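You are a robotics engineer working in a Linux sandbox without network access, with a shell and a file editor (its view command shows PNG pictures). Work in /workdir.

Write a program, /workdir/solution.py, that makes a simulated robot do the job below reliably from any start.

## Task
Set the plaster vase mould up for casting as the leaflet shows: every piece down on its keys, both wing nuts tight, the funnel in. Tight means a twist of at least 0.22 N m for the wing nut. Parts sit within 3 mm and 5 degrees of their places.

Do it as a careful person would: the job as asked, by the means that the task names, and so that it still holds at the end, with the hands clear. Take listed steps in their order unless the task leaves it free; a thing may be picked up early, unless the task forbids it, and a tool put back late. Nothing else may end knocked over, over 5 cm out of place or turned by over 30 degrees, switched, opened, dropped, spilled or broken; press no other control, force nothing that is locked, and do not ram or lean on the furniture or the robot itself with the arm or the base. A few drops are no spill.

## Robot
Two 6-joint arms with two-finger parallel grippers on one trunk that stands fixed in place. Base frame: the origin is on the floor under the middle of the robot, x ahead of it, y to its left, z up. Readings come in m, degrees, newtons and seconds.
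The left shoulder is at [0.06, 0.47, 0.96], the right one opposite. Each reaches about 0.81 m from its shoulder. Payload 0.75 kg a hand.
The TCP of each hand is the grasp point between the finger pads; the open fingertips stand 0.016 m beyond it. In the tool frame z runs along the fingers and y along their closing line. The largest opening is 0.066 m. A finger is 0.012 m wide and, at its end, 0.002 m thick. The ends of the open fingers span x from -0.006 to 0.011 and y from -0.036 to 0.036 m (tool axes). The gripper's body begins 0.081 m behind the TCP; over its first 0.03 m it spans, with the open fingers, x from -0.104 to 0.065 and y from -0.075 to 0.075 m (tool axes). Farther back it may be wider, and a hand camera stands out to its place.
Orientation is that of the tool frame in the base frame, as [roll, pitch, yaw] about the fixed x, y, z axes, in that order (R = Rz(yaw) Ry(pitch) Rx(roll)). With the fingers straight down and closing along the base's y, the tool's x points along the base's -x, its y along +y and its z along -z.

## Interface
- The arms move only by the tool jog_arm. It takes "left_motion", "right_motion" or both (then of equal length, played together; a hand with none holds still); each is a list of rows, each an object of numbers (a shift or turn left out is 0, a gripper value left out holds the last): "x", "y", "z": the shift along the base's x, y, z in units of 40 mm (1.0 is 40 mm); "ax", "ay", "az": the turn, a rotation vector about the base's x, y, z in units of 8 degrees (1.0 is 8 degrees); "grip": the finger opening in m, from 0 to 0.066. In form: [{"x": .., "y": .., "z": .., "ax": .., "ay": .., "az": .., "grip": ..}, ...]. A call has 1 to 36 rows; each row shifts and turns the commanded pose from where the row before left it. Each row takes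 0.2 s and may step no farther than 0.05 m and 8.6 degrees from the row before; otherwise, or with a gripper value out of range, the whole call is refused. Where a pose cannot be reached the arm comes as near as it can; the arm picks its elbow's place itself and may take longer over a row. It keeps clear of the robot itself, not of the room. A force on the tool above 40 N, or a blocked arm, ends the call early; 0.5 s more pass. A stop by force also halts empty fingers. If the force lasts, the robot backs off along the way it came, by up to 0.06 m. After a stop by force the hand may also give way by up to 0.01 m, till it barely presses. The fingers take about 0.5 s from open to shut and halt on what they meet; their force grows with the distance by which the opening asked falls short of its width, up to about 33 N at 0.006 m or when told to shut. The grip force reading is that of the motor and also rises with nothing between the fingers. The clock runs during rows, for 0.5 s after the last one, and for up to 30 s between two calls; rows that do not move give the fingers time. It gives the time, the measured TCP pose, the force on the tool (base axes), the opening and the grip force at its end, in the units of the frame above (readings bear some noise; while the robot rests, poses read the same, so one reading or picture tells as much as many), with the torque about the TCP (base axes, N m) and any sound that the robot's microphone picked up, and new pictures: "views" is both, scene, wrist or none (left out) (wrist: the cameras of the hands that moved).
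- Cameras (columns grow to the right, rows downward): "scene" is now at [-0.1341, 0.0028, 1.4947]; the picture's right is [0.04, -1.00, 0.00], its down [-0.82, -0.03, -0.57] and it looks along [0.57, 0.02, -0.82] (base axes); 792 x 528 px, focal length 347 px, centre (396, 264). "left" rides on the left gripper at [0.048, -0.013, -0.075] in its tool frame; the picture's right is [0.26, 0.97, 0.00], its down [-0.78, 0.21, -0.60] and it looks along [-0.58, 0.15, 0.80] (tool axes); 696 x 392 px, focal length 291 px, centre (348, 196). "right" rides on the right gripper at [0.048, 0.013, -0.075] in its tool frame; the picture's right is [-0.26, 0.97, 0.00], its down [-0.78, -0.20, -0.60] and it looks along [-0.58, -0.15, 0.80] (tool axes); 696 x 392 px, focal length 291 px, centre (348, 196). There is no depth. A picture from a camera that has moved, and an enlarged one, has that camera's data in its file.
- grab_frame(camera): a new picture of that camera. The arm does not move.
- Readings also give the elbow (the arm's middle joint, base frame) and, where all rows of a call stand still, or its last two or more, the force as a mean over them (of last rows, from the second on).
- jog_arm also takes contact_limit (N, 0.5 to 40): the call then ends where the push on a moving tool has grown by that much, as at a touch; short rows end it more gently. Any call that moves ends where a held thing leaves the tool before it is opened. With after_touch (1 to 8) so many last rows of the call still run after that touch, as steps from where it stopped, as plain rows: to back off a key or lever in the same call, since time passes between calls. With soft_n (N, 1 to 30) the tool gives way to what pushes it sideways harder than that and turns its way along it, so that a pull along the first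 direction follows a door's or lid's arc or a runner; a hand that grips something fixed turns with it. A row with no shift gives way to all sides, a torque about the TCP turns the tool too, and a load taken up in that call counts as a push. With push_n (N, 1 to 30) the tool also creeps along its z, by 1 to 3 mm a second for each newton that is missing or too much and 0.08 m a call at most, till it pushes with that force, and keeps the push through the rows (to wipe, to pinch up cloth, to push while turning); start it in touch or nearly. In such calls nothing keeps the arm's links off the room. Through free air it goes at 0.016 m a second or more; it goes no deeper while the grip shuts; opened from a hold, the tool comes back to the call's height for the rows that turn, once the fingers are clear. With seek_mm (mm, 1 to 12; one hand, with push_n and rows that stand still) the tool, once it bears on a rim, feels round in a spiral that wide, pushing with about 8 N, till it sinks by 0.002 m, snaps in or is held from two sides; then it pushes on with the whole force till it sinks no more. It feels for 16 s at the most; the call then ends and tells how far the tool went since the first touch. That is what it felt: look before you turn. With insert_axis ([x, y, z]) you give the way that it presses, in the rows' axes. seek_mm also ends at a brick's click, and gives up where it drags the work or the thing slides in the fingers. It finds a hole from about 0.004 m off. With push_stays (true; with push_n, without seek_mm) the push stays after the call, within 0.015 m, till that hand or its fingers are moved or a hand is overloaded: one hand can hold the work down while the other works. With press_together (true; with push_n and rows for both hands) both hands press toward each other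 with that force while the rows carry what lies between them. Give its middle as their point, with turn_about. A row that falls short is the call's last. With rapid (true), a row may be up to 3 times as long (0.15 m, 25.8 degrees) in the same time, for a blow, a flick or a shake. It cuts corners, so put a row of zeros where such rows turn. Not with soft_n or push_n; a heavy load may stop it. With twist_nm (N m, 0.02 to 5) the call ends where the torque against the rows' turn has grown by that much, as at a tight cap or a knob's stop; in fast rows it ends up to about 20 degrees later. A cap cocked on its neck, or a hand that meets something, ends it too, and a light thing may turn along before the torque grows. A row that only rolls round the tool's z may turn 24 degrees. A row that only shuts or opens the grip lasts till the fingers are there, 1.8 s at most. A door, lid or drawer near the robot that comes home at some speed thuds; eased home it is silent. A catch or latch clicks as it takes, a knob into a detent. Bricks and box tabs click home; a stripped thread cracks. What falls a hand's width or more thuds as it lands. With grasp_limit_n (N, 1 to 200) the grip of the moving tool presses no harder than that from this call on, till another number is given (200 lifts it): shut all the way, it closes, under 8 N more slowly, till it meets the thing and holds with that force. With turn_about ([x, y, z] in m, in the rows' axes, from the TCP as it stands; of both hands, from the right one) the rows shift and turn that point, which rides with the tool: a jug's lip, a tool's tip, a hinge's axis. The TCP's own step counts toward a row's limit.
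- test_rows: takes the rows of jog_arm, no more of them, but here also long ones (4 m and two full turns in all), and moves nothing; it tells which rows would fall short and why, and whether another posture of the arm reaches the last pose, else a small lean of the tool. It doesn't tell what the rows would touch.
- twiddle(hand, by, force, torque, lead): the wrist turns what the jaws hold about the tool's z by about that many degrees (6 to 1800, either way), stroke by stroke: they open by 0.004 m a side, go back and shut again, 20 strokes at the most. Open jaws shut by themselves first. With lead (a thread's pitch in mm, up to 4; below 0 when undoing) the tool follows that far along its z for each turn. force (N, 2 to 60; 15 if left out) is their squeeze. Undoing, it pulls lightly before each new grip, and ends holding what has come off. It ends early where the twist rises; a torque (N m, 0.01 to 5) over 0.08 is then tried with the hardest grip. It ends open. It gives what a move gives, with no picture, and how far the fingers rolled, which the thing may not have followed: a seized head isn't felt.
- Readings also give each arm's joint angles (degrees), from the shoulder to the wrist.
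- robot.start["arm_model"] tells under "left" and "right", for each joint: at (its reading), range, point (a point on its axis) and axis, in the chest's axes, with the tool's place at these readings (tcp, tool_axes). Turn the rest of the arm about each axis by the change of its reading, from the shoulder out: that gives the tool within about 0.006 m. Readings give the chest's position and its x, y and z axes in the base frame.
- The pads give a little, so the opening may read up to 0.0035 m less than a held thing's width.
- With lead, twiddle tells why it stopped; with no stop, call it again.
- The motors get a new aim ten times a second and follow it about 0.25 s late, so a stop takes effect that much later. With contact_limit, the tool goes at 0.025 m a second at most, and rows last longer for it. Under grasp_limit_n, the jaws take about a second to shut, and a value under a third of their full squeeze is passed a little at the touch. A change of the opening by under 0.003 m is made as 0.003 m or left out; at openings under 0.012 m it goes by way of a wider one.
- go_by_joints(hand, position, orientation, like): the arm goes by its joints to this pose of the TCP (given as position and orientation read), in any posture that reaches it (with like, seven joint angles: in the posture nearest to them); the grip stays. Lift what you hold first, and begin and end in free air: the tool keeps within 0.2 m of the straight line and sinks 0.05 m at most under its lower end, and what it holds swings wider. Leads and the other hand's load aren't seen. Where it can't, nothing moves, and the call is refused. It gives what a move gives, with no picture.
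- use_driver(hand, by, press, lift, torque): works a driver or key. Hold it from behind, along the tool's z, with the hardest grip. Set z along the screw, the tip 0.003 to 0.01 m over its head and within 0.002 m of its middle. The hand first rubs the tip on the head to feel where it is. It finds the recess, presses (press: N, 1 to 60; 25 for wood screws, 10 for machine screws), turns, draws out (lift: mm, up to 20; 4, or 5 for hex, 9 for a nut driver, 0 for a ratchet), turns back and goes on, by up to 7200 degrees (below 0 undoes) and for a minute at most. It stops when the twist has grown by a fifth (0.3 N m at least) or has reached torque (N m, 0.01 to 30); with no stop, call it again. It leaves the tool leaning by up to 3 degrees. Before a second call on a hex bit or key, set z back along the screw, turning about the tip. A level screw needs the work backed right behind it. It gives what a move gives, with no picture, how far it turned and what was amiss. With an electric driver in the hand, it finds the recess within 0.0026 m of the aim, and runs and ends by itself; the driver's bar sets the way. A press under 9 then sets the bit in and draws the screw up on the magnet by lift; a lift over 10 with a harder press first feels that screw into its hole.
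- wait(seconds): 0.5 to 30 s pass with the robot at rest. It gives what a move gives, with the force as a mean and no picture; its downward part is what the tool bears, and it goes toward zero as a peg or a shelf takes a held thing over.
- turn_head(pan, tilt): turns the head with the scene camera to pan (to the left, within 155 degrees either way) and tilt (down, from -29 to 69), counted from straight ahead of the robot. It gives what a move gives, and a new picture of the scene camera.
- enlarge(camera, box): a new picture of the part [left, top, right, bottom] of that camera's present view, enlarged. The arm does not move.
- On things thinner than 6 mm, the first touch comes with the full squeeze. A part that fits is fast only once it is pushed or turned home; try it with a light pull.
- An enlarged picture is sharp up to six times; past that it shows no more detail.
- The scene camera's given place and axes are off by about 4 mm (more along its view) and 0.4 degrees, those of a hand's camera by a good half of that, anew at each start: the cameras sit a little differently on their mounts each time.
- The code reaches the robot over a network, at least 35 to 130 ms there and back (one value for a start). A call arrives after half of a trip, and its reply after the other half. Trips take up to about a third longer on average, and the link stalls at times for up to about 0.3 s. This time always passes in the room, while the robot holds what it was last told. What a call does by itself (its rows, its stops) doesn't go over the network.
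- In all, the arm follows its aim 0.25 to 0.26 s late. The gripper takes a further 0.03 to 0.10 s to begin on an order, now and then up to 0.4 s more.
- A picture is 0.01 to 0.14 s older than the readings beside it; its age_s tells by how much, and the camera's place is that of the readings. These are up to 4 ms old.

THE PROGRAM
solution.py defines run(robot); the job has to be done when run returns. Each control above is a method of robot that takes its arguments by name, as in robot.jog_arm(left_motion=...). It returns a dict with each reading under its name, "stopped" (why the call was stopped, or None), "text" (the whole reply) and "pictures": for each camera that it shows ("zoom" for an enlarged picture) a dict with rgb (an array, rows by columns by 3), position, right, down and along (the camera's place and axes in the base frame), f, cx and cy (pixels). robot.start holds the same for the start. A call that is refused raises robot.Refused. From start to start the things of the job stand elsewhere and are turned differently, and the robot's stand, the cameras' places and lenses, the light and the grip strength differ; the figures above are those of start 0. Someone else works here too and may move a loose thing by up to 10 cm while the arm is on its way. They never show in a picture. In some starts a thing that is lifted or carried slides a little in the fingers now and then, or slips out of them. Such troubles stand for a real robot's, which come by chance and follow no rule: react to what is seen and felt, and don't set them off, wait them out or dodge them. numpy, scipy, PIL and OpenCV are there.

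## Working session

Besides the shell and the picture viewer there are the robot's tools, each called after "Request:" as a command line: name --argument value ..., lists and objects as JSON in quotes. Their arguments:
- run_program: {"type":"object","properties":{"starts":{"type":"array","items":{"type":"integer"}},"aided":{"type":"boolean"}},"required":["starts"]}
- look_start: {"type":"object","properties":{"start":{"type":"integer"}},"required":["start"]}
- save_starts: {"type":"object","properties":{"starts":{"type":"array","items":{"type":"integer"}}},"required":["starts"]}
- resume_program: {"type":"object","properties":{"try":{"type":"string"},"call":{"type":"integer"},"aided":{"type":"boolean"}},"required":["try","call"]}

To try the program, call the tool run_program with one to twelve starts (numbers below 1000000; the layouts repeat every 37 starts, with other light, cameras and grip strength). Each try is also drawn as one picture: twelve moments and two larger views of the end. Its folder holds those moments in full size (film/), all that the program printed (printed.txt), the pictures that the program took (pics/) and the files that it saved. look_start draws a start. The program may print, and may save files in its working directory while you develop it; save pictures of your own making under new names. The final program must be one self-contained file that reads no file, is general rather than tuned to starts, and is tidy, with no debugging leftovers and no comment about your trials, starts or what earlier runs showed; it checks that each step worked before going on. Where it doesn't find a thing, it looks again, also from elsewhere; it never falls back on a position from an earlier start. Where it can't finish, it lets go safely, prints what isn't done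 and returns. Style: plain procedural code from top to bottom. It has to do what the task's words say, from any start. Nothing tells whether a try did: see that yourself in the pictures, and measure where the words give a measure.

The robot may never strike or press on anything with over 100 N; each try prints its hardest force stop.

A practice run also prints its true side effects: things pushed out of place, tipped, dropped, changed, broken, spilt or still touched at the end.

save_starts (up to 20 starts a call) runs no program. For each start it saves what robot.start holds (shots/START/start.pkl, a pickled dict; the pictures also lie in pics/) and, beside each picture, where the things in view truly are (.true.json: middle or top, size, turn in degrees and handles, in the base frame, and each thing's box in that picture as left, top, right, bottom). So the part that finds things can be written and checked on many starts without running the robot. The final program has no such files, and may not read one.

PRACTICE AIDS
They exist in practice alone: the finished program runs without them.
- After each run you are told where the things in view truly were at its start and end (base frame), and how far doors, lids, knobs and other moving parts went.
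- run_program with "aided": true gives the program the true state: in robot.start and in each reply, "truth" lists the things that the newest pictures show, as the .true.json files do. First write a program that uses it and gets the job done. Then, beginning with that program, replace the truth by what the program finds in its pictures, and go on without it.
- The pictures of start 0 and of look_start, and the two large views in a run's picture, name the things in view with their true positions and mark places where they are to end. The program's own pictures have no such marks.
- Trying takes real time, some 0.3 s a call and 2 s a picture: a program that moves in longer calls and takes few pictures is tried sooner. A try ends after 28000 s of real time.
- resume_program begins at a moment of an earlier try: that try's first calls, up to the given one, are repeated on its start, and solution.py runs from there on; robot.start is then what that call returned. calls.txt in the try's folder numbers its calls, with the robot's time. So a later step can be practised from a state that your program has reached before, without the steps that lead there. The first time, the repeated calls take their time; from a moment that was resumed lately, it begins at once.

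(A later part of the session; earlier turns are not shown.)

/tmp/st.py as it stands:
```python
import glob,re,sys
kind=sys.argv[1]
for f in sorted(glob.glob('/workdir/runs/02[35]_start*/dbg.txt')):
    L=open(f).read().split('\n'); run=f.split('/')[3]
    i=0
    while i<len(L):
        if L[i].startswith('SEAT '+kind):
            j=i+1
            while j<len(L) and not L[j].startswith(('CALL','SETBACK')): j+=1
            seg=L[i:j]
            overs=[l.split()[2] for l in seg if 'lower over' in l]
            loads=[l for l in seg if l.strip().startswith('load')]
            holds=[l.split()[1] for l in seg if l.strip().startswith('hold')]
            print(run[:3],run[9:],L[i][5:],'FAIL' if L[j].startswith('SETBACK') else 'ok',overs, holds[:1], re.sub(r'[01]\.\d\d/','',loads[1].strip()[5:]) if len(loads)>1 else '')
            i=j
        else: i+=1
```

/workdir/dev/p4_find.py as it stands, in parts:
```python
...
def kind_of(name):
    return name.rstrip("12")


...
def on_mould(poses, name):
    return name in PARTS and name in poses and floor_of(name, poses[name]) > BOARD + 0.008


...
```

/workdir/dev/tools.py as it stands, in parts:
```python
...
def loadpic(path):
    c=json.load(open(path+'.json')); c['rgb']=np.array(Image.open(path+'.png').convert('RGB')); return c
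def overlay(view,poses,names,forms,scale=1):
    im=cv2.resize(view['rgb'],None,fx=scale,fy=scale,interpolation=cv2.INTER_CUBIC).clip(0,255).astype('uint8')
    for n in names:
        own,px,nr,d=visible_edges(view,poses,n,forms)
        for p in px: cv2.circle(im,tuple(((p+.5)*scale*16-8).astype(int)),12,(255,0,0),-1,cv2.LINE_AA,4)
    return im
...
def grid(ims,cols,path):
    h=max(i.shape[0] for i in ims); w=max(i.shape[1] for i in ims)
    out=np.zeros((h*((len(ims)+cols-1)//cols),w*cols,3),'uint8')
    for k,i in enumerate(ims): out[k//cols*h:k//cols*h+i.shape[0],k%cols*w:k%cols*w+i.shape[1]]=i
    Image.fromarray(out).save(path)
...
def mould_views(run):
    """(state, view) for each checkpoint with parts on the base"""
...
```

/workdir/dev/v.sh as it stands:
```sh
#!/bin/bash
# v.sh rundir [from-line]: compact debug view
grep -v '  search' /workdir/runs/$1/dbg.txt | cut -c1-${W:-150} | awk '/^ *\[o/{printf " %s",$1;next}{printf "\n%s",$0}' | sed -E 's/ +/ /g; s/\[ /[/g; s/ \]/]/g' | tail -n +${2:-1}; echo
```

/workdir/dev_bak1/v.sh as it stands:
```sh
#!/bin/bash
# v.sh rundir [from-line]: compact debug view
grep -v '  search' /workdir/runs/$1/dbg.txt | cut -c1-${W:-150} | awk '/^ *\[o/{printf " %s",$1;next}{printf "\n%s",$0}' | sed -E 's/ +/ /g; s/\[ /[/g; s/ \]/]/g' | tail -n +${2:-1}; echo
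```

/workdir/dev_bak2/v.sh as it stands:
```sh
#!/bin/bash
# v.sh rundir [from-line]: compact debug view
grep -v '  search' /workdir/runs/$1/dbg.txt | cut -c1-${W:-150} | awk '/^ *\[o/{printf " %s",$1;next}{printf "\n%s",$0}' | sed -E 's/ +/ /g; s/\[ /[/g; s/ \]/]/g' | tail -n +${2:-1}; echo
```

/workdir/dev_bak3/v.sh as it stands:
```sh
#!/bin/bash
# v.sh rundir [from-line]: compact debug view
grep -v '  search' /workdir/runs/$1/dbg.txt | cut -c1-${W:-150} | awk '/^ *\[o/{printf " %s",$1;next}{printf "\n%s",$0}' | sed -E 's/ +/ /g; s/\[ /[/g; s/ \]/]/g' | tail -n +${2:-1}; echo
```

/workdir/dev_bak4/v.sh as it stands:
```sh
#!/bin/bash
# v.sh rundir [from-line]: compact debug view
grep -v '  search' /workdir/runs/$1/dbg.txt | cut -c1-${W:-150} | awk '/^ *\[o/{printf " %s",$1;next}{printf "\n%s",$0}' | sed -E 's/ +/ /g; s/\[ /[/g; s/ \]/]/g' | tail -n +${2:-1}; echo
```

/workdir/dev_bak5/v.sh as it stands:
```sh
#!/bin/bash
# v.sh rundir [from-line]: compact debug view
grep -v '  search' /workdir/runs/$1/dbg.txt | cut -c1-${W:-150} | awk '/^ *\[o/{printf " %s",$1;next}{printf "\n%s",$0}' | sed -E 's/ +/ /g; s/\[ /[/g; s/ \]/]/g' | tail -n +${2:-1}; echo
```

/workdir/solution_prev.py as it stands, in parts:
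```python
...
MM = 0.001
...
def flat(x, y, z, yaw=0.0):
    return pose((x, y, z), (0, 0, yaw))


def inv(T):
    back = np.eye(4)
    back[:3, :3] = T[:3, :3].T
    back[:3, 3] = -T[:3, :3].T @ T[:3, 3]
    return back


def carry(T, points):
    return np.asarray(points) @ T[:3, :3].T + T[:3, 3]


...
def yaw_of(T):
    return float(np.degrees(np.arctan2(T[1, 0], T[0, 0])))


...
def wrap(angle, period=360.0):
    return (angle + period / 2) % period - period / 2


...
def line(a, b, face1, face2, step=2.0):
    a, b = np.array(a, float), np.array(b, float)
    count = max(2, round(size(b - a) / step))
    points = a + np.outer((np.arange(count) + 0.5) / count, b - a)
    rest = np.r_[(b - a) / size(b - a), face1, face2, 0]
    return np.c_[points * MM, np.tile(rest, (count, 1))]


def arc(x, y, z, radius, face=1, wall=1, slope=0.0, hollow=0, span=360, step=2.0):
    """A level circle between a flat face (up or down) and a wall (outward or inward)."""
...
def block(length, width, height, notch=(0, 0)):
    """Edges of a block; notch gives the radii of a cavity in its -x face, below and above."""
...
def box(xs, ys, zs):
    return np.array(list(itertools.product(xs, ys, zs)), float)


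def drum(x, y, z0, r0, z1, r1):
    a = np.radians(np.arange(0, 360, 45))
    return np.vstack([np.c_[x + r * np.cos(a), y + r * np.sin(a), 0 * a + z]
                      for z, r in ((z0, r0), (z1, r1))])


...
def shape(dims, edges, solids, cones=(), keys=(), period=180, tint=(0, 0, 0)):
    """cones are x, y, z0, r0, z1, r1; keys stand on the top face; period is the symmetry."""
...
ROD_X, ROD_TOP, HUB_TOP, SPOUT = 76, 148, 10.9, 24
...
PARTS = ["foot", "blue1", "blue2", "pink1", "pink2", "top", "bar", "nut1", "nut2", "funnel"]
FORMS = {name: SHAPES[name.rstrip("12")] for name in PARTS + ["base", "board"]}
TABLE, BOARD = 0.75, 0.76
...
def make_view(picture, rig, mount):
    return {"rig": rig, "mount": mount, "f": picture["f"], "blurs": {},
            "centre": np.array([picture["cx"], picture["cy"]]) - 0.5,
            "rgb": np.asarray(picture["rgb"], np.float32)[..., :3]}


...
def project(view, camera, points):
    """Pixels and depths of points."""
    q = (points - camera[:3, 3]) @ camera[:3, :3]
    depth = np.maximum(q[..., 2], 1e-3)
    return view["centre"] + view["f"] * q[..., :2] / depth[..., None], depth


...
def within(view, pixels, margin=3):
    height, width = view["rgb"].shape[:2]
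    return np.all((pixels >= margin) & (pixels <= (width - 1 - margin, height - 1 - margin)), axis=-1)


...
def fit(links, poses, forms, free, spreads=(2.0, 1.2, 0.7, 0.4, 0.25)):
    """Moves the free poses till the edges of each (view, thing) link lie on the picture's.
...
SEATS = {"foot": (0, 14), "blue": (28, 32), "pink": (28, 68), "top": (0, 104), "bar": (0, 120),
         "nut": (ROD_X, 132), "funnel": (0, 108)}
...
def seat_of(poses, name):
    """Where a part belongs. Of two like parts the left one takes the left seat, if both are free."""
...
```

```bash
cd /workdir/dev; sed -n 80,120p tools.py; cat > /tmp/c.py <<'E'
exec(open('/workdir/dev/tools.py').read())
st=pickle.load(open('/workdir/runs/025_start119/state_818.pkl','rb')); P=st['poses']
ims=[]
for n in (871,872,873):
    v=make_view(loadpic(f'/workdir/runs/025_start119/pics/{n}_zoom'),'head',np.eye(4))
    c=project(v,P['head'],P['nut1'][:3,3])[0].astype(int); print(n,c)
    if within(v,c,30):
        a=cv2.resize(v['rgb'],None,fx=5,fy=5,interpolation=cv2.INTER_CUBIC).clip(0,255).astype('uint8'); b=overlay(v,P,['nut1','funnel'],FORMS,5)
        ims+=[x[max(0,c[1]*5-200):c[1]*5+150,max(0,c[0]*5-200):c[0]*5+150] for x in (a,b)]
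grid(ims,4,'/tmp/a.png')
E
python3 /tmp/c.py
```

```text
        k=idx[at]; at+=1
        done={n for n in PARTS if is_seated(poses,n) and n!=arm.held and kind_of(n)!='nut'}
        yield os.path.basename(f),kind,SimpleNamespace(robot=Seq(pics[k:k+2]),poses=poses,done=done,whole=st['whole'],arms=[arm],turned={'nut1':0.,'nut2':0.}),arm,args
def mould_views(run):
    """(state, view) for each checkpoint with parts on the base"""
    import os
    d=f'/workdir/runs/{run}/'
    pics=sorted((os.path.basename(p)[:-4] for p in glob.glob(d+'pics/*.png')),key=lambda p:int(p.split('_')[0]))
    zs={int(p.split('_')[0]):p for p in pics if p.endswith('zoom')}
    last=[zs[n] for n in zs if all(n-k in zs for k in (1,2,3)) and n+1 not in zs]
    sts=[pickle.load(open(f,'rb')) for f in sorted(glob.glob(d+'state_*.pkl'),key=lambda f:int(f[:-4].split('_')[-1]))]
    sts=[s for s in sts if any(on_mould(s['poses'],n) for n in PARTS)]
    return [(s,make_view(loadpic(d+'pics/'+p),'head',np.eye(4))) for s,p in zip(sts,last)]
def stack_offsets(s,view):
    poses=dict(s['poses']); names=[n for n in PARTS[:7] if n in s['done']]
    for n in names: poses[n]=seat_of(poses,n)@flat(0,0,0,180*(abs(wrap(yaw_of(poses[n])-yaw_of(seat_of(poses,n))))>90))
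    seats={n:poses[n] for n in names}
    free={'head':(poses['head'],(4,4,4,.4,.4,.4))}|{n:(poses[n],(2,2,.05,.05,.05,2)) for n in names}
    sup=fit([(view,n) for n in ['base']+names],poses,FORMS,free,(2,1.2,.7,.4,.3,.25))
    return {n:gap(poses[n],seats[n]) for n in names},sup,poses
871 [1042  362]
872 [620 362]
873 [186 360]
```

View /tmp/a.png

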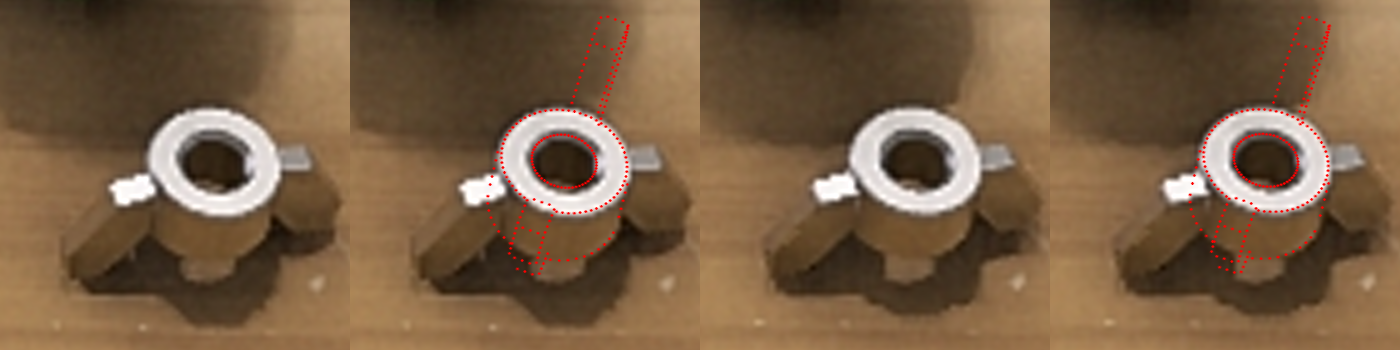

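```bash
cd /workdir/dev; for s in 112 113 116; do echo == $s; W=200 ./v.sh 025_start$s | awk '/LINE UP/{f=1} /STROKE|SLACKEN/{f=0} f' | grep -E "LINE|pushed|firm|REDO|grip|settle|reach" | sed -E 's/\[o[0-9]+\]//' | awk '/reach/{print; g=1; next} /LINE/{g=0; print; next} /settle/{if(g)print; next} {print}' | cut -c1-110 | head -${N:-34}; done
```

```text
== 112
LINE UP left [2. 2. -0.] 1163.6
 reach top short 1.4 [0.6 -1. 1.4]
 grip top width 0.0552 23.1
 pushed [0.8 -0.1 0.]
 settle 2.4 [1.2 2. -0.] [0. 0. 0.]
 settle 2.2 [1.1 1.8 -0.2] [0.1 0.1 0.1]
 settle 2.2 [1.1 1.8 -0.2] [0.2 0.1 -0.]
 settle 2.0 [1.2 1.5 -0.2] [0.2 0.1 -0.]
 settle 1.9 [1.2 1.4 -0.2] [0.2 0.1 -0.]
 settle 1.5 [1.4 0. -0.4] [0.1 -0. 0.2]
 settle 1.2 [1.1 -0.1 -0.3] [-0. -0.1 0.1]
 settle 0.8 [0.7 0.1 -0.2] [0. -0. 0.1]
 firm top:0.99[-1.6 0.4] bar:0.98[-1.8 1.]
LINE UP left [1.7 0.6 -0.] 1202.3
 reach top short -0.9 [-0.8 1. -0.9]
 grip top width 0.0552 23.4
 pushed [-1.2 0.1 -0.]
 settle 2.9 [2.8 0.5 -0.] [0. 0. 0.]
 settle 1.9 [1.4 1.1 0.2] [0. 0.1 0.2]
 settle 1.5 [1.4 0.4 -0.3] [-0.1 -0.1 0.1]
 settle 1.4 [1.3 0.4 -0.3] [-0.1 -0.1 0.1]
 settle 1.2 [1. 0.5 -0.3] [0. -0.1 0.2]
 settle 1.2 [1. 0.5 -0.3] [-0.1 -0.1 0.2]
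 settle 1.7 [0.4 1.5 -0.4] [0.1 0.1 0.2]
 settle 1.2 [0.6 0.9 -0.2] [0. -0. 0.1]
 firm top:0.99[-1.2 0.4] bar:0.96[-0.8 0.7]
LINE UP left [1.3 0.6 -0.] 1245.4
 reach top short -1.3 [-0.8 0.3 -1.3]
 grip top width 0.0552 23.1
 pushed [-0.9 0.1 -0.]
 settle 2.3 [2.3 0.5 -0.] [0. 0. 0.]
 settle 1.0 [1. 0.4 0.2] [-0.1 0. 0.]
 settle 0.6 [0.5 0.4 -0.5] [-0.1 0. 0.]
 settle 1.1 [0.5 0.9 0.3] [0.1 0.1 0.1]
== 113
LINE UP left [-1.8 -1.5 0.] 1123.9
 reach top short 0.4 [-0. 0.1 0.4]
 grip top width 0.0551 33.4
 pushed [-0.4 0. -0.]
 settle 2.0 [-1.3 -1.5 0.] [0. 0. 0.]
 settle 0.9 [-0.7 -0.4 -0.9] [0. 0.2 -0.1]
 settle 0.8 [-0.7 -0.3 -0.5] [0.1 0.1 -0.2]
 settle 0.7 [-0.6 -0.2 -0.6] [0.1 0.1 -0.1]
 settle 0.7 [-0.6 -0.2 -0.6] [0.1 0.2 -0.1]
 settle 0.7 [-0.6 -0.2 -0.5] [0.1 0.1 -0.1]
 firm top:1.00[0.8 -0.5] bar:0.99[-1.3 -0.6]
 settle 21.9 [0. -0.3 -31.3] [-0.5 -0.4 -0.]
 settle 1.6 [-1.5 0.3 0.] [-0.2 -0. -0.]
 settle 0.8 [-0.4 0.6 1.] [0.1 -0.1 -0.]
 settle 1.7 [0.1 1.7 1.4] [0.2 -0.1 -0.2]
 settle 0.9 [0.1 -0.6 1.3] [-0.1 -0. 0.1]
LINE UP left [-2.1 -0.6 0.] 1389.7
 reach top short -3.3 [0.4 1.4 -3.3]
 grip top width 0.0551 33.5
 pushed [0.2 0. 0.]
 settle 2.4 [-2.3 -0.6 0.] [0. 0. 0.]
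 settle 1.8 [-1.6 -0.7 -0.2] [0.1 0.1 -0.]
 settle 1.5 [-1.3 -0.7 -0.1] [-0. 0.1 -0.1]
 settle 1.5 [-1.3 -0.7 -0.2] [0.1 0.1 -0.1]
 settle 1.6 [-1.3 -0.8 -0.3] [-0. 0.1 -0.1]
 settle 1.5 [-1.2 -0.8 -0.3] [-0. 0.1 -0.1]
 settle 1.5 [-1.2 -0.8 -0.3] [0.1 0.1 -0.1]
 settle 1.4 [-1.1 -0.8 -0.2] [0. 0. 0.1]
 firm top:1.00[-0. -0.3] bar:0.99[-1.5 -0.6]
LINE UP left [-1.9 -0.6 0.] 1430.1
 reach top short 0.5 [-0.6 0. 0.5]
 grip top width 0.0551 32.7
 pushed [-0.6 -0. -0.]
 settle 1.5 [-1.3 -0.6 0.] [0. 0. 0.]
== 116
LINE UP left [-1.6 -1.1 0.] 1320.6
 reach top short 0.5 [1.1 -0. 0.5]
 grip top width 0.0554 22.1
 pushed [0.8 0. 0.]
 settle 2.6 [-2.4 -1.1 0.] [0. 0. 0.]
 settle 1.7 [-1. -1.2 -0.1] [-0. 0.2 -0.3]
 settle 1.4 [-1. -1. -0.1] [-0. 0.1 0.]
 settle 1.2 [-0.7 -1. -0.2] [-0.1 0.1 0.]
 settle 1.1 [-0.7 -0.8 -0.3] [-0.1 0.1 0.]
 settle 1.1 [-0.7 -0.8 -0.3] [-0.1 0.1 0.]
 settle 0.8 [-0.5 -0.6 -0.4] [0.1 0. -0.]
 firm top:0.99[-0.4 -0.6] bar:0.95[-2.2 -1.2]
LINE UP left [-1.5 -0.6 0.] 1358.5
 reach top short -0.7 [0.2 0.5 -0.7]
 grip top width 0.0554 21.8
 pushed [0.1 0. 0.]
 settle 1.7 [-1.6 -0.6 0.] [0. 0. 0.]
 settle 1.5 [-1.2 -0.8 -0.1] [0. 0. 0.]
 settle 1.5 [-1.2 -0.7 -0.1] [-0. 0.1 -0.1]
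 settle 1.3 [-1. -0.6 -0.1] [-0.1 0.1 -0.3]
 settle 1.2 [-0.9 -0.6 -0.2] [-0.1 0.1 -0.3]
 settle 1.2 [-0.9 -0.6 -0.1] [-0. 0.2 -0.2]
 settle 0.8 [-0.4 -0.6 -0.1] [-0. 0.1 -0.1]
 firm top:0.99[-0.6 -0.3] bar:0.98[-2.3 -0.9]
LINE UP left [-1.3 -0.7 0.] 1395.8
 reach top short -0.0 [-0.2 0. -0.]
 grip top width 0.0554 21.8
 pushed [-0.2 0. -0.]
 settle 1.3 [-1.1 -0.7 0.] [0. 0. 0.]
 settle 1.2 [-1. -0.6 -0.1] [-0.1 -0. 0.]
 settle 1.0 [-0.8 -0.5 0.] [-0.1 0.1 0.]
 settle 0.9 [-0.8 -0.4 -0.1] [-0.1 0.1 -0.1]
 settle 0.7 [-0.6 -0.3 -0.1] [-0.1 0.1 -0.1]
 settle 0.7 [-0.6 -0.3 -0.1] [0. 0. 0.]
```

```bash
cd /workdir/dev; W=200 ./v.sh 025_start116 | awk '/SEAT funnel/{f=1} f' | grep -E "SEAT|lower|firm|REDO|mould|SETB" | sed -E 's/\[o[0-9]+\]//' | cut -c1-110 | head -70; python3 /tmp/st.py funnel | sed "s/'//g" | cut -c1-90
```

```text
SEAT funnel right 2.3 1807.9
 lower over -2.0 [-0.6 -0.1 -2.5] [-0.9 0.6 -0.2]
 lower over 10.2 [-0.3 -0.1 8.7] [-2.8 1.2 -0.2]
SETBACK 1 funnel 1848.4
 lower over 2.9 [3. 4.7 1.9] [-1.5 1.5 0.4]
 lower over 0.9 [5. 6.7 0.4] [1.1 -0.4 1.1]
 firm top:0.98[-0.7 0.] bar:0.96[-2.2 -0.5]
 mould nut1 0.94 1 [-0.4 -0.3 -0.9] [0.5 -0.6 -92.8]
 mould nut2 0.94 1 [-0.8 -0.1 -0.1] [-0. -1.1 -8.3] 
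SEAT funnel right 2.3 1882.3
 lower over -2.6 [-0.5 -0.2 -3.2] [-0.9 0.7 -0.2]
 lower over 10.9 [-0.3 -0.3 9.3] [-3. 1.4 0.6]
SETBACK 2 funnel 1926.2
 lower over 3.1 [0.6 -1.5 2.5] [-0.8 0.9 -0.8]
 lower over 4.2 [4.1 3.2 3.] [-1.9 1.7 0.9]
 firm top:0.97[-0.7 -0.] bar:0.97[-2.2 -0.5]
 mould nut1 0.94 1 [-0.4 -0.3 -0.9] [0.4 -0.6 -92.7]
 mould nut2 0.93 1 [-0.7 -0.1 -0.1] [-0.1 -1.1 -8.3] 
SEAT funnel right 2.3 1961.5
 lower over -4.4 [-0.4 -0. -4.5] [-0.2 0.1 0.1]
 lower over 9.5 [0.1 0.1 8.1] [-2.8 -0. 0.6]
SETBACK 3 funnel 2004.5
 lower over 1.2 [1.2 0.8 1.] [-0.2 0.6 -0.3]
 firm top:0.97[-0.7 0.] bar:0.98[-2.2 -0.5]
 mould nut1 0.93 1 [-0.4 -0.3 -1.] [0.3 -0.6 -92.8]
 mould nut2 0.94 1 [-0.7 -0.1 -0.2] [-0.1 -1.1 -8.3] 
SEAT funnel right 2.3 2033.5
 lower over 0.3 [0.5 0.8 0.3] [-0.1 -0. 0.1]
 lower over 11.4 [-0.3 -0.4 9.] [-4.9 0.2 0.2]
SETBACK 4 funnel 2079.6
 lower over 1.9 [0.5 1. 1.4] [-0.8 0.8 0.2]
 firm top:0.97[-0.8 -0.] bar:0.97[-2.2 -0.5]
 mould nut1 0.93 1 [-0.3 -0.4 -1.1] [0.3 -0.6 -92.8]
 mould nut2 0.94 1 [-0.7 -0. -0.3] [-0.1 -1.2 -8.3] 
SEAT funnel right 2.3 2108.6
 lower over -1.1 [0.2 0. -1.6] [-1. 0.2 0.]
 lower over 9.7 [-0.2 0.6 8.7] [-2. 0.8 0.1]
SETBACK 5 funnel 2151.9
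 lower over 1.1 [1. 0.6 0.9] [-0.3 0.3 -0.]
 firm top:0.97[-0.8 -0.1] bar:0.98[-2.2 -0.5]
 mould nut1 0.93 1 [-0.3 -0.3 -1.] [0.4 -0.6 -92.8]
 mould nut2 0.93 1 [-0.6 -0. -0.3] [-0.1 -1.1 -8.3] 
SEAT funnel right 2.3 2180.9
 lower over -2.0 [-0. -0.4 -2.1] [-0.3 -0.2 -0.]
 lower over 9.5 [0.1 0.4 8.1] [-2.8 0.1 0.4]
SETBACK 6 funnel 2220.2
 lower over 0.6 [2.4 0.5 0.6] [-0.1 0. 0.3]
 firm top:0.98[-0.7 0.1] bar:0.96[-2.1 -0.5]
 mould nut1 0.94 1 [-0.3 -0.3 -0.9] [0.3 -0.6 -92.7]
 mould nut2 0.94 1 [-0.5 -0. -0.3] [-0.2 -1.1 -8.3] 
SEAT funnel right 2.3 2249.7
 lower over -5.2 [-0. -0.8 -5.7] [-0.9 0.4 -0.1]
 lower over 0.3 [-0.4 -0.5 -0.2] [-0.9 0.3 -0.3]
 firm top:0.97[-0.7 0.1] bar:0.92[-2. -0.4]
 mould nut1 0.92 1 [-0.3 -0.3 -0.9] [0.3 -0.5 -92.6]
 mould nut2 0.93 1 [-0.5 -0. -0.3] [-0.2 -1.1 -8.3]
 mould funnel 0.95 1 [0.3 -0. -0.2] [0. -0.3 -60.] 
023 37 funnel right 1.0 1312.5 ok [-2.0, 0.4] [0.94] Hfunnel:105 base:46 top:41 bar:195 nu
023 38 funnel right 2.4 1332.0 ok [-2.9, 11.3] [0.87] Hfunnel:128 base:21 top:63 bar:91 bo
023 38 funnel left 0.0 1387.9 ok [-1.7, 11.0] [0.8] Hfunnel:144 base:62 foot:48 blue1:28 b
023 38 funnel left 0.3 1441.1 ok [-3.2, 12.3] [0.93] Hfunnel:112 base:38 foot:40 blue1:60 
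023 38 funnel left 0.3 1494.8 ok [-4.0, 11.9] [0.91] Hfunnel:105 base:37 foot:40 blue1:59 
023 38 funnel left 0.3 1545.5 ok [-1.7, 12.3] [0.94] Hfunnel:127 base:36 foot:37 blue1:56 
023 38 funnel left 0.3 1596.3 ok [-4.4, 12.5] [0.9] Hfunnel:115 base:38 foot:39 blue1:58 p
023 38 funnel left 0.3 1644.1 ok [-4.8, 12.3] [0.9] Hfunnel:109 base:36 foot:38 blue1:58 p
023 38 funnel left 0.3 1696.0 ok [6.7, -1.9, 11.1] [0.93] Hfunnel:124 base:37 foot:39 blue
023 38 funnel left 0.3 1754.9 ok [-2.4, 12.7] [0.93] Hfunnel:126 base:37 foot:38 blue1:56 
023 38 funnel left 0.3 1804.7 ok [-3.5, 12.2] [0.93] Hfunnel:119 base:34 foot:35 blue1:53 
023 38 funnel left 0.3 1853.4 ok [7.3, 6.5, -3.6, 12.7] [0.93] Hfunnel:114 base:39 foot:31
023 38 funnel left 0.3 1933.8 ok [-2.9, 12.2] [0.89] Hfunnel:115 base:37 foot:38 blue1:58 
023 38 funnel left 0.3 1986.2 ok [-2.5, 11.8] [0.92] Hfunnel:114 base:39 foot:42 blue1:60 
023 38 funnel left 0.3 2038.6 ok [-1.2, 11.7] [0.89] Hfunnel:117 base:36 foot:37 blue1:56 
023 38 funnel left 0.3 2090.9 ok [-3.1, 11.4] [0.91] Hfunnel:116 base:37 foot:41 blue1:58 
023 38 funnel left 0.3 2141.5 ok [-2.0, 12.2] [0.89] Hfunnel:110 base:37 foot:39 blue1:58 
023 38 funnel left 0.3 2192.8 ok [-4.1, 11.9] [0.92] Hfunnel:110 base:41 foot:22 blue1:38 
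023 38 funnel left 0.3 2242.9 ok [-0.8, 10.8] [0.89] Hfunnel:122 base:38 foot:42 blue1:60 
023 38 funnel left 0.3 2289.5 ok [-2.0, 11.9] [0.91] Hfunnel:104 base:38 foot:42 blue1:60 
023 38 funnel left 0.3 2340.6 ok [-2.9, 12.0] [0.9] Hfunnel:106 base:40 foot:44 blue1:62 p
023 38 funnel left 0.3 2387.4 ok [-1.6, 12.0] [0.91] Hfunnel:120 base:36 foot:36 blue1:55 
023 38 funnel left 0.3 2436.1 ok [6.7, -1.4, 12.8] [0.94] Hfunnel:111 base:38 foot:40 blue
023 38 funnel left 0.3 2492.7 ok [-0.9, 12.3] [0.91] Hfunnel:109 base:37 foot:38 blue1:58 
023 38 funnel left 0.3 2542.9 ok [-4.0, 11.7] [0.92] Hfunnel:127 base:36 foot:37 blue1:57 
023 38 funnel left 0.3 2590.3 ok [-1.1, 12.2] [0.86] Hfunnel:120 base:35 foot:36 blue1:56 
023 38 funnel left 0.3 2645.7 ok [-1.9, 11.9] [0.89] Hfunnel:117 base:38 foot:40 blue1:61 
023 38 funnel left 0.3 2694.0 ok [-3.5, 12.1] [0.9] Hfunnel:112 base:34 foot:32 blue1:53 p
023 38 funnel left 0.3 2741.7 ok [-4.5, 13.0] [0.93] Hfunnel:121 base:39 foot:42 blue1:60 
023 38 funnel left 0.3 2793.1 ok [-3.3, 12.2] [0.93] Hfunnel:128 base:38 foot:42 blue1:60 
023 38 funnel left 0.3 2841.5 ok [-2.3, 12.0] [0.91] Hfunnel:119 base:35 foot:34 blue1:53 
023 38 funnel left 0.3 2890.5 ok [-1.2, 12.6] [0.92] Hfunnel:111 base:42 foot:46 blue1:64 
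023 38 funnel left 0.3 2940.0 ok [0.9, 11.5] [0.9] Hfunnel:124 base:37 foot:39 blue1:58 pi
023 38 funnel left 0.3 2986.1 ok [0.2, 12.1] [0.92] Hfunnel:115 base:38 foot:42 blue1:60 p
023 39 funnel right 0.3 1352.2 ok [-2.0, -0.6] [0.94] Hfunnel:121 base:79 foot:23 blue2:29
023 40 funnel right 0.9 1350.9 ok [-1.0, 1.2] [0.93] Hfunnel:126 base:104 top:39 bar:81 nu
023 41 funnel left 0.3 1305.5 ok [-1.2, 0.2] [0.88] Hfunnel:144 base:39 pink1:23 top:77 ba
023 42 funnel left 2.3 1169.6 ok [-2.6, 4.1, 2.4] [0.84] Hfunnel:96 pink1:6 top:71 bar:171
023 43 funnel left 0.3 1275.7 FAIL [] [0.89] Hfunnel:90 base:54 blue1:15 pink1:30 top:77 b
023 43 funnel left 0.3 1353.6 ok [-3.3, 1.0] [0.89] Hfunnel:132 base:45 foot:8 blue1:22 pi
023 44 funnel right 0.0 1270.6 ok [-2.8, 0.2] [0.92] Hfunnel:129 base:61 foot:39 blue1:13 
023 46 funnel right 0.0 1553.9 ok [-3.2, 12.1] [0.89] Hfunnel:134 base:56 foot:36 blue1:10
023 47 funnel right 1.0 1387.2 ok [-4.6, 0.4] [0.87] Hfunnel:81 base:54 foot:4 blue2:25 pi
023 48 funnel right 2.5 1329.8 ok [-2.7, 0.4] [0.94] Hfunnel:14 pink2:22 top:67 bar:144 nu
025 111 funnel right 1.0 1415.4 ok [-1.6, 4.1, 0.5] [0.85] Hfunnel:94 base:33 pink2:7 top:
025 112 funnel right 2.3 1688.9 ok [2.0, -1.3, 0.9] [0.84] Hfunnel:127 base:20 top:55 bar:
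025 113 funnel right 1.0 1614.8 ok [-3.4, 3.2, 0.4] [0.91] Hfunnel:71 base:23 foot:6 blue2
025 114 funnel right 1.0 1659.2 ok [-1.0, 0.8] [0.92] Hfunnel:44 base:76 top:46 bar:77 boa
025 115 funnel left 0.3 2118.4 ok [-2.7, 0.4] [0.9] Hfunnel:152 base:42 blue1:25 pink1:26 
025 116 funnel right 2.3 1807.9 FAIL [-2.0, 10.2] [0.92] Hfunnel:5 pink2:11 top:74 bar:155
025 116 funnel right 2.3 1882.3 FAIL [-2.6, 10.9] [0.89] Hfunnel:10 pink2:10 top:71 bar:15
025 116 funnel right 2.3 1961.5 FAIL [-4.4, 9.5] [0.91] Hfunnel:9 pink2:12 top:76 bar:158 
025 116 funnel right 2.3 2033.5 FAIL [0.3, 11.4] [0.91] Hfunnel:9 pink2:11 top:71 bar:155 
025 116 funnel right 2.3 2108.6 FAIL [-1.1, 9.7] [0.91] Hfunnel:8 pink2:12 top:71 bar:154 
025 116 funnel right 2.3 2180.9 FAIL [-2.0, 9.5] [0.9] Hfunnel:11 pink2:11 top:71 bar:155 
025 116 funnel right 2.3 2249.7 ok [-5.2, 0.3] [0.91] Hfunnel:11 pink2:11 top:69 bar:160 n
025 117 funnel left 0.8 1391.0 ok [-2.7, 0.5] [0.93] Hfunnel:84 base:66 top:73 bar:284 nut
025 118 funnel right 0.0 1506.2 ok [0.8, 0.5] [0.91] Hfunnel:132 base:79 foot:38 blue1:27 
025 120 funnel right 0.0 1412.9 ok [-3.8, -0.3] [0.92] Hfunnel:128 base:85 foot:38 blue1:2
025 121 funnel right 1.0 1421.0 ok [-1.7, 0.4] [0.87] Hfunnel:109 base:32 top:57 bar:201 n
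025 122 funnel right 1.0 1511.1 FAIL [] [] 
025 122 funnel right 1.0 1551.1 ok [0.3, 1.9] [0.9] Hfunnel:51 base:23 foot:8 blue2:22 pin
```

```bash
cd /workdir/dev; cat > /tmp/c.py <<'E'
exec(open('/workdir/dev/tools.py').read())
for run in sorted(glob.glob('/workdir/runs/02[35]_start*')):
    sts=[pickle.load(open(f,'rb')) for f in sorted(glob.glob(run+'/state_*.pkl'),key=lambda f:int(f[:-4].split('_')[-1]))]
    out=[]; last=None
    for s in sts:
        if {'nut1','nut2'}<=s['done']:
            P=s['poses']; B=inv(P['base']); sg=np.sign(P['base'][0,1])
            o=lambda n:(carry(B,P[n][:3,3])/MM)
            key=len(s['tight'])
            row=f"t{key} top{o('top')[0]:5.1f}{sg*o('top')[1]:5.1f} bar{o('bar')[0]:5.1f}{sg*o('bar')[1]:5.1f}/{wrap(yaw_of(B@P['bar']),180):4.1f} r{sg*(o('nut1')[1]+o('nut2')[1])/2:5.1f}"
            if key==0: pre=row
            if key==2 and last!=2: out.append(pre+' > '+row)
            last=key
    for r in out: print(run[-3:],r)
E
python3 /tmp/c.py
```

```text
t37 t0 top  0.2  0.3 bar  0.1 -0.2/-0.1 r -0.7 > t2 top  0.4  0.5 bar  0.1 -0.2/-0.0 r -0.7
t38 t0 top  0.2  1.4 bar -0.8  2.0/-0.4 r  0.3 > t2 top  0.1  1.8 bar -1.0  0.1/-0.1 r  0.2
t39 t0 top -0.7  1.1 bar -0.8  0.8/-0.7 r -0.1 > t2 top -0.8  1.1 bar -0.9 -0.4/-0.1 r -0.8
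t40 t0 top -1.0 -0.2 bar -0.8 -0.5/ 0.4 r  0.0 > t2 top -0.8 -0.8 bar -0.6 -1.3/ 0.1 r -0.0
t41 t0 top  0.2 -0.5 bar -0.5 -1.5/ 0.1 r  0.3 > t2 top  0.3 -0.6 bar -0.4 -1.7/ 0.1 r -0.1
t42 t0 top  0.0 -1.2 bar -0.9 -0.7/-0.5 r  0.0 > t2 top  0.1 -0.9 bar -0.8 -0.4/-0.6 r -0.3
t43 t0 top  0.3 -1.7 bar  2.8  1.4/-1.1 r  0.2 > t2 top -0.0 -2.1 bar  2.4  0.9/-1.0 r  1.3
t44 t0 top  0.8  0.5 bar  0.1  0.1/ 0.1 r -0.4 > t2 top  0.8  0.1 bar  0.2 -0.4/-0.1 r -0.5
t46 t0 top  0.6  1.7 bar  0.8  1.0/-0.1 r -0.5 > t2 top  0.8  1.3 bar  0.0 -0.6/-0.2 r -0.7
t47 t0 top  0.8 -0.1 bar  1.0 -0.5/-0.1 r -1.3 > t2 top  0.8 -0.4 bar  0.8 -1.0/ 0.0 r -0.8
t48 t0 top  0.3  1.0 bar -0.0  1.2/-0.8 r -0.3 > t2 top  0.4  0.8 bar -0.3 -0.2/ 0.2 r -0.1
111 t0 top  0.3 -0.2 bar  0.0 -1.1/-0.1 r  0.2 > t2 top  0.2 -0.6 bar  0.0 -0.9/-0.3 r -0.2
111 t0 top  0.2 -1.6 bar  0.0 -1.7/-0.1 r -0.2 > t2 top  0.3 -1.4 bar  0.2 -1.6/-0.2 r -0.5
112 t0 top  0.5 -1.4 bar  0.7 -1.1/-0.1 r -0.6 > t2 top  0.4 -0.9 bar  0.4 -0.6/-0.2 r -1.3
112 t0 top -0.5 -1.3 bar -0.5 -0.7/ 0.1 r -0.8 > t2 top -0.6 -1.1 bar -0.6 -0.6/-0.1 r -1.1
113 t0 top -0.5  0.8 bar -0.6 -1.3/-0.3 r -0.9 > t2 top -0.4  0.1 bar -0.6 -2.0/-0.2 r -0.4
113 t0 top -0.5 -0.5 bar -0.8 -1.8/-0.1 r -0.4 > t2 top -0.4 -0.4 bar -0.7 -1.7/-0.2 r -0.4
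114 t0 top -0.9 -1.0 bar -0.9 -1.4/ 0.0 r -0.5 > t2 top -0.2 -0.7 bar -0.2 -1.0/-0.1 r -1.0
114 t0 top -0.4 -0.7 bar -0.4 -0.9/-0.1 r -1.2 > t2 top -0.3 -0.7 bar -0.2 -1.0/-0.1 r -0.9
115 t0 top -1.0  0.9 bar -0.5 -0.7/ 0.1 r -0.5 > t2 top -0.9  0.5 bar -0.5 -1.2/ 0.1 r -0.2
115 t0 top  0.3 -0.9 bar  0.7 -1.9/-0.0 r -0.6 > t2 top  0.4 -1.0 bar  0.7 -2.1/ 0.0 r -0.5
116 t0 top  0.2  0.5 bar -0.5 -0.9/-0.1 r  0.1 > t2 top  0.1 -0.3 bar -0.6 -1.9/ 0.1 r -0.4
116 t0 top -0.7 -0.6 bar -1.2 -2.3/ 0.0 r -0.5 > t2 top -0.6 -0.5 bar -1.1 -2.3/-0.0 r -0.7
116 t0 top -0.0 -0.8 bar -0.5 -2.2/ 0.1 r -0.4 > t2 top  0.1 -0.7 bar -0.5 -2.1/ 0.1 r -0.6
117 t0 top  1.2  0.6 bar  1.1  0.3/ 0.1 r -0.3 > t2 top  0.8 -0.0 bar  0.7 -0.4/ 0.1 r -0.4
117 t0 top  0.8 -0.5 bar  0.7 -0.7/ 0.1 r -0.5 > t2 top  0.7 -0.7 bar  0.7 -0.8/ 0.1 r -0.7
118 t0 top  1.0  0.4 bar  0.4  0.1/-0.0 r  0.0 > t2 top  0.9  0.3 bar  0.4 -0.1/-0.0 r -0.0
118 t0 top  0.3  0.3 bar -0.2  0.0/-0.5 r -0.2 > t2 top  0.2  0.3 bar -0.2 -0.1/-0.6 r  0.0
120 t0 top  0.3  0.3 bar  0.9  0.1/-0.3 r -0.2 > t2 top  0.7 -0.3 bar  1.1 -0.6/-0.2 r  0.4
120 t0 top  0.8 -0.7 bar  1.1 -0.7/-0.4 r -0.6 > t2 top  0.7 -1.0 bar  1.0 -1.1/-0.5 r -0.0
121 t0 top -0.1 -0.2 bar -0.7 -1.7/-0.0 r -0.4 > t2 top -0.1 -0.6 bar -0.7 -1.8/-0.1 r -0.6
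121 t0 top  0.1 -1.5 bar -0.5 -1.8/-0.1 r -0.8 > t2 top  0.2 -1.5 bar -0.5 -1.9/-0.0 r -0.6
122 t0 top -0.7  0.9 bar -1.0 -1.1/-0.0 r -0.5 > t2 top -0.6  1.1 bar -0.8 -0.8/-0.0 r -0.2
122 t0 top  0.0 -0.4 bar -0.1 -1.4/ 0.2 r -0.2 > t2 top -0.2 -0.2 bar -0.4 -1.3/ 0.0 r -0.1
```

```bash
cd /workdir/dev; cat > /tmp/c.py <<'E'
exec(open('/workdir/dev/tools.py').read())
F=dict(FORMS)
F['base']=shape((200,110,14),block(199.8,109.3,13.7),[box((-99.9,99.9),(-54.6,54.6),(0,13.7))])
for nm,lo,hi in (('low',16,56),('mid',70,112)):
    F[nm]=shape((200,110,14),[line((0,0,0),(0,0,1),Z,Z)],[drum(x,0,lo,3.5,hi,3.5) for x in (-76,76)],cones=[(x,0,lo,3.7,hi,3.7) for x in (-76,76)])
F['tip']=shape((200,110,14),[arc(x,0,ROD_TOP,3.05,slope=1,step=.4) for x in (-76,76)],[drum(x,0,120,3.5,147,3.5) for x in (-76,76)],cones=[(x,0,122,3.95,146,3.95) for x in (-76,76)])
R=[]
for run in sorted(glob.glob('/workdir/runs/02[35]_start*')):
    run=run.split('/')[-1]
    mv=[(s,v) for s,v in mould_views(run) if 'bar' in s['done'] and not on_mould(s['poses'],'nut1') and not on_mould(s['poses'],'nut2')]
    if not mv: continue
    s,v=mv[0]; P=dict(s['poses']); B=P['base']; tilt=np.degrees(B[0,2]),np.degrees(B[1,2]); z=B[2,3]
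    P['base']=flat(*B[:2,3],BOARD,yaw_of(B))
    names=PARTS[:7]
    for n in names: P[n]=flat(*P[n][:2,3],BOARD+SEATS[kind_of(n)][1]*MM,yaw_of(P[n]))
    for n in ('low','mid','tip'): P[n]=P['base']
    al=['base','low','mid','tip']+names
    free={n:(P[n],(3,3,.01,.01,.01,2)) for n in al}
    sup=fit([(v,n) for n in al],P,F,free,(2,1.2,.7,.4,.3,.25,.2))
    sg=np.sign(P['base'][0,1]); o=lambda n:sg*carry(inv(P['base']),P[n][:3,3])[1]/MM
    row=[tilt[0],tilt[1],(z-BOARD)/MM]+[o(n) for n in ('low','mid','tip','foot')]+[(o('blue1')+o('blue2'))/2,(o('pink1')+o('pink2'))/2,o('top'),o('bar')]
    R.append(row); print(run[-3:],' '.join(f'{x:5.2f}' for x in row),round(yaw_of(B)))
print('    tiltx tilty     z   low   mid   tip  foot  blue  pink   top   bar'); print('   ',' '.join(f'{x:5.2f}' for x in np.mean(R,0)));print('   ',' '.join(f'{x:5.2f}' for x in np.std(R,0)))
E
python3 /tmp/c.py
```

```text
t37  0.21 -0.06 -0.60 -1.16 -1.04 -0.32  0.17  0.14  0.26  0.63 -0.27 90
t38  0.23  0.09 -0.65 -0.42 -0.70 -0.08  0.48  0.42  0.79  1.38  0.46 86
t39  0.44 -0.05 -0.51 -1.34 -1.38  0.20  0.58  0.87  1.14  1.33  0.86 88
t40 -0.23 -0.15 -0.54  0.11  0.19 -0.47  0.53  0.46 -0.01 -0.55 -1.33 -138
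t41  0.43  0.07 -0.70 -1.38 -1.03  0.10  0.51  0.29  0.78  1.33  0.68 89
t42 -0.00 -0.17  0.98 -1.35 -1.72 -0.14  0.18  0.29  0.62  0.14 -0.13 92
t43  0.13 -0.19 -0.56 -0.09  0.42  0.05  0.64 -0.05 -0.13 -0.81 -0.93 59
t44  0.36 -0.16 -0.44 -1.75 -1.51 -0.25 -0.06  0.10  0.28  0.45  0.34 90
t46  0.32 -0.23 -0.40 -1.30 -1.13  0.05  0.67  1.03  1.60  2.00  0.82 90
t47  0.46 -0.09 -1.06 -1.04 -0.67 -0.02 -0.43 -0.31  0.30  0.72  0.21 90
t48  0.07  0.01 -0.15 -0.83 -1.00 -0.32  0.35  0.43  0.77  1.61  0.17 90
111 -0.14 -0.19  0.34 -1.47 -1.89 -0.68 -0.20 -0.09  0.22  0.29 -0.84 89
112  0.23  0.06 -0.82 -0.75 -0.97 -0.33  0.10 -0.95 -0.94 -0.82 -1.44 86
113  0.10 -0.22  0.03 -1.58 -1.80 -0.24  0.66 -0.03  0.29  0.38  0.41 90
114  0.07 -0.09 -1.12 -0.10  0.67 -0.23  0.28 -0.48 -0.59 -0.78 -1.35 -139
115  0.27  0.02 -0.38 -1.32 -1.46 -0.16 -0.26  0.07  0.38 -0.17 -0.25 89
116 -0.05  0.13 -0.13 -1.03 -1.00 -0.66  0.63  0.75  0.92  0.48  0.37 91
117  0.06  0.04 -1.17  0.09  0.58 -0.43  0.10 -0.24 -0.27 -0.78 -1.49 55
118 -0.06 -0.20 -0.23 -1.96 -1.82 -0.77  0.05  0.02  0.08  0.07  0.05 90
119  0.19 -0.25  0.11 -1.71 -1.97 -0.33  0.43  0.44  0.68  0.40 -0.28 87
120  0.08 -0.23 -0.20 -1.64 -1.61 -0.50 -0.29 -0.17 -0.03  0.45 -0.69 89
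121  0.57 -0.03 -0.86 -1.10 -0.82  0.25 -0.22  0.11  0.92  1.19  0.46 89
122  0.29  0.18 -0.61 -0.86 -0.87  0.04  0.67  0.24  0.60  0.87  0.53 90
    tiltx tilty     z   low   mid   tip  foot  blue  pink   top   bar
     0.17 -0.07 -0.42 -1.04 -0.98 -0.23  0.24  0.15  0.38  0.43 -0.16
     0.20  0.13  0.48  0.59  0.77  0.27  0.35  0.43  0.56  0.80  0.74
```

```bash
cd /workdir/dev; cat > /tmp/c.py <<'E'
exec(open('/workdir/dev/tools.py').read())
for run in sorted(glob.glob('/workdir/runs/02[35]_start*')):
    sts=[pickle.load(open(f,'rb')) for f in sorted(glob.glob(run+'/state_*.pkl'),key=lambda f:int(f[:-4].split('_')[-1]))]
    seen=set(); row=run[-3:]
    for s in sts:
        P=s['poses']
        if 'bar' not in s['done']: continue
        key=(len({'nut1','nut2'}&s['done']),len(s['tight']))
        if key in seen: continue
        seen.add(key); B=inv(P['base']); sg=np.sign(P['base'][0,1]); d=(carry(B,P['bar'][:3,3])-carry(B,P['top'][:3,3]))/MM
        h=lambda n:7.25-1.25*s['turned'][n]/360
        hs=lambda n:(P[n][2,3]-seat_of(P,n)[2,3])/MM
        row+=f" |{d[0]:4.1f}{sg*d[1]:5.1f}/{wrap(yaw_of(B@P['bar']),180):4.1f}"
        if key in((2,0),(2,2)): row+=f" h{h('nut1'):4.1f}{h('nut2'):5.1f} s{hs('nut1'):4.1f}{hs('nut2'):5.1f}"
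        if key==(2,2): break
    print(row)
E
python3 /tmp/c.py
```

```text
t37 | 0.8  0.1/-0.2 |-0.1 -0.5/-0.1 |-0.1 -0.5/-0.1 h 0.8  0.8 s 0.5  0.5 |-0.1 -0.6/ 0.4 |-0.3 -0.7/-0.0 h-0.2 -0.5 s 0.3 -0.3
t38 |-1.1 -0.2/ 0.2 |-1.2 -1.3/ 0.2 |-1.3 -1.2/ 0.3 h 0.8  1.0 s-0.1  1.6 |-1.1 -1.4/-0.2 |-1.1 -1.7/-0.1 h-0.2 -0.5 s-0.3 -1.6
t39 |-0.8 -0.1/ 0.1 |-0.7 -0.6/-0.1 | 0.7 -2.0/-0.0 h 0.8  0.8 s 0.1  0.5 |-0.1 -1.3/-0.4 |-0.1 -1.5/-0.1 h-0.2 -0.3 s-0.6 -1.0
t40 |-1.0 -0.2/ 0.2 |-0.3 -0.7/-0.0 | 0.2 -0.4/ 0.4 h 0.8  0.8 s-0.2  1.8 | 0.1 -0.3/ 0.6 | 0.2 -0.5/ 0.1 h-0.2 -0.4 s-1.4  0.4
t41 |-0.9 -0.3/ 0.2 |-0.8 -1.7/-0.1 |-0.7 -1.1/ 0.1 h 0.8  0.8 s 0.4 -0.3 |-0.7 -0.9/ 0.4 |-0.7 -1.1/ 0.1 h-0.2 -0.5 s-0.7 -0.4
t42 | 1.1  0.4/ 0.1 |-0.9  0.8/-0.2 |-0.9  0.5/-0.5 h 0.8  0.8 s 0.3  0.3 |-0.9  0.6/-0.6 |-0.9  0.5/-0.6 h-0.2 -0.3 s-0.1 -0.8
t43 | 1.3  0.6/ 0.2 | 0.8  0.9/ 0.0 | 0.6  0.9/ 0.1 h 0.8  0.8 s 0.5  1.5 | 2.6  3.2/-0.7 | 2.4  3.0/-1.0 h-0.1 -0.6 s-1.6 -2.3
t44 |-0.2  0.7/ 0.2 |-0.6 -0.4/ 0.0 |-0.7 -0.4/ 0.1 h 0.8  0.8 s 0.6  0.9 |-0.7 -0.4/-0.3 |-0.6 -0.6/-0.1 h-0.2 -0.5 s-1.0 -1.0
t45
t46 | 0.5 -0.6/ 0.1 |-1.2 -1.2/-0.4 |-1.2 -1.6/-0.0 h 0.8  0.5 s-0.7  2.7 |-0.9 -1.7/-0.3 |-0.8 -1.9/-0.2 h-0.2 -1.4 s-0.5 -1.1
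t47 |-1.4  0.1/ 0.3 |-1.4 -2.7/-0.1 | 0.2 -0.4/-0.1 h 0.8  0.8 s 0.7  1.3 | 0.2 -0.3/ 0.6 | 0.1 -0.6/ 0.0 h-0.3 -0.4 s-0.5  0.0
t48 |-0.8 -0.4/ 0.2 |-1.0 -2.6/-0.0 |-0.8 -2.3/-0.1 h 0.8  0.8 s 0.0  1.6 |-0.6 -0.9/ 0.6 |-0.7 -1.0/ 0.2 h-0.1 -0.4 s-0.4 -0.3
111 |-0.1 -0.1/-0.2 |-0.2 -0.9/-0.3 |-0.2 -0.9/-0.1 h 0.8  0.8 s-0.2  0.8 |-0.2 -0.1/-0.1 |-0.2 -0.3/-0.3 h-0.2 -0.3 s-0.4 -0.7
112 | 0.1  0.3/ 0.2 | 0.0  0.3/-0.4 | 2.0 -0.4/-0.1 h 0.8  0.8 s 0.3  0.4 |-0.0  0.4/-0.4 |-0.0  0.3/-0.2 h-0.2 -0.3 s-0.3  0.6
113 |-1.1  0.6/ 0.3 |-1.0 -1.6/-0.2 |-1.0 -1.6/-0.2 h 0.8  0.8 s 1.4  0.7 |-0.1 -1.9/ 0.2 |-0.2 -2.1/-0.2 h-0.1 -0.4 s-0.4 -0.5
114 |-0.8 -0.1/ 0.1 | 0.1 -0.4/-0.1 | 0.0 -0.4/ 0.0 h 1.0  0.8 s 2.1  0.8 | 0.1 -0.2/ 0.1 | 0.0 -0.3/-0.1 h-0.1 -0.5 s 1.0 -1.6
115 |-0.3  0.5/ 0.5 |-1.6 -1.6/ 0.0 |-1.6 -1.0/-0.1 h 0.8  0.8 s 0.5  0.6 | 0.5 -1.1/ 1.0 | 0.4 -1.7/ 0.1 h-0.6 -0.5 s-0.4 -0.4
116 | 1.1  0.9/-0.1 |-0.9 -1.4/ 0.0 |-0.7 -1.5/-0.1 h 0.8  0.8 s-0.3  1.1 |-0.8 -1.5/ 0.5 |-0.7 -1.5/ 0.1 h-0.1 -0.4 s-0.6 -0.7
117 | 0.9 -0.1/ 0.2 | 0.1 -0.3/ 0.0 |-0.0 -0.3/ 0.1 h 0.8  0.8 s 0.4  1.8 | 0.1 -0.3/ 0.5 |-0.1 -0.4/ 0.1 h-0.1 -0.4 s-1.1  0.6
118 |-0.5  1.0/ 0.0 |-0.5 -0.4/-0.3 |-0.6 -0.4/-0.0 h 0.8  0.8 s 0.6  0.9 |-0.5 -0.4/-0.0 |-0.5 -0.5/-0.0 h-0.2 -0.4 s-0.8 -0.7
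119 | 0.6  0.2/-0.1
120 | 0.3 -0.3/ 0.0 | 0.6 -0.1/-0.1 | 0.5 -0.1/-0.3 h 0.8  0.8 s 1.0  0.7 | 0.5  0.1/ 0.3 | 0.4 -0.3/-0.2 h-0.1 -0.4 s-0.7 -1.6
121 | 0.5 -0.6/-0.2 |-0.4 -1.5/-0.0 |-0.6 -1.5/-0.0 h 0.8  0.8 s 0.4  0.6 |-0.5 -1.0/ 0.2 |-0.5 -1.3/-0.1 h-0.2 -0.4 s-0.0  0.2
122 |-0.2  0.0/ 0.4 |-0.1 -0.5/ 0.1 |-0.3 -2.3/-0.0 h 0.8  0.8 s 0.7 -0.3 |-0.2 -1.7/-0.1 |-0.1 -1.9/-0.0 h-0.1 -0.3 s-0.1 -0.3
```

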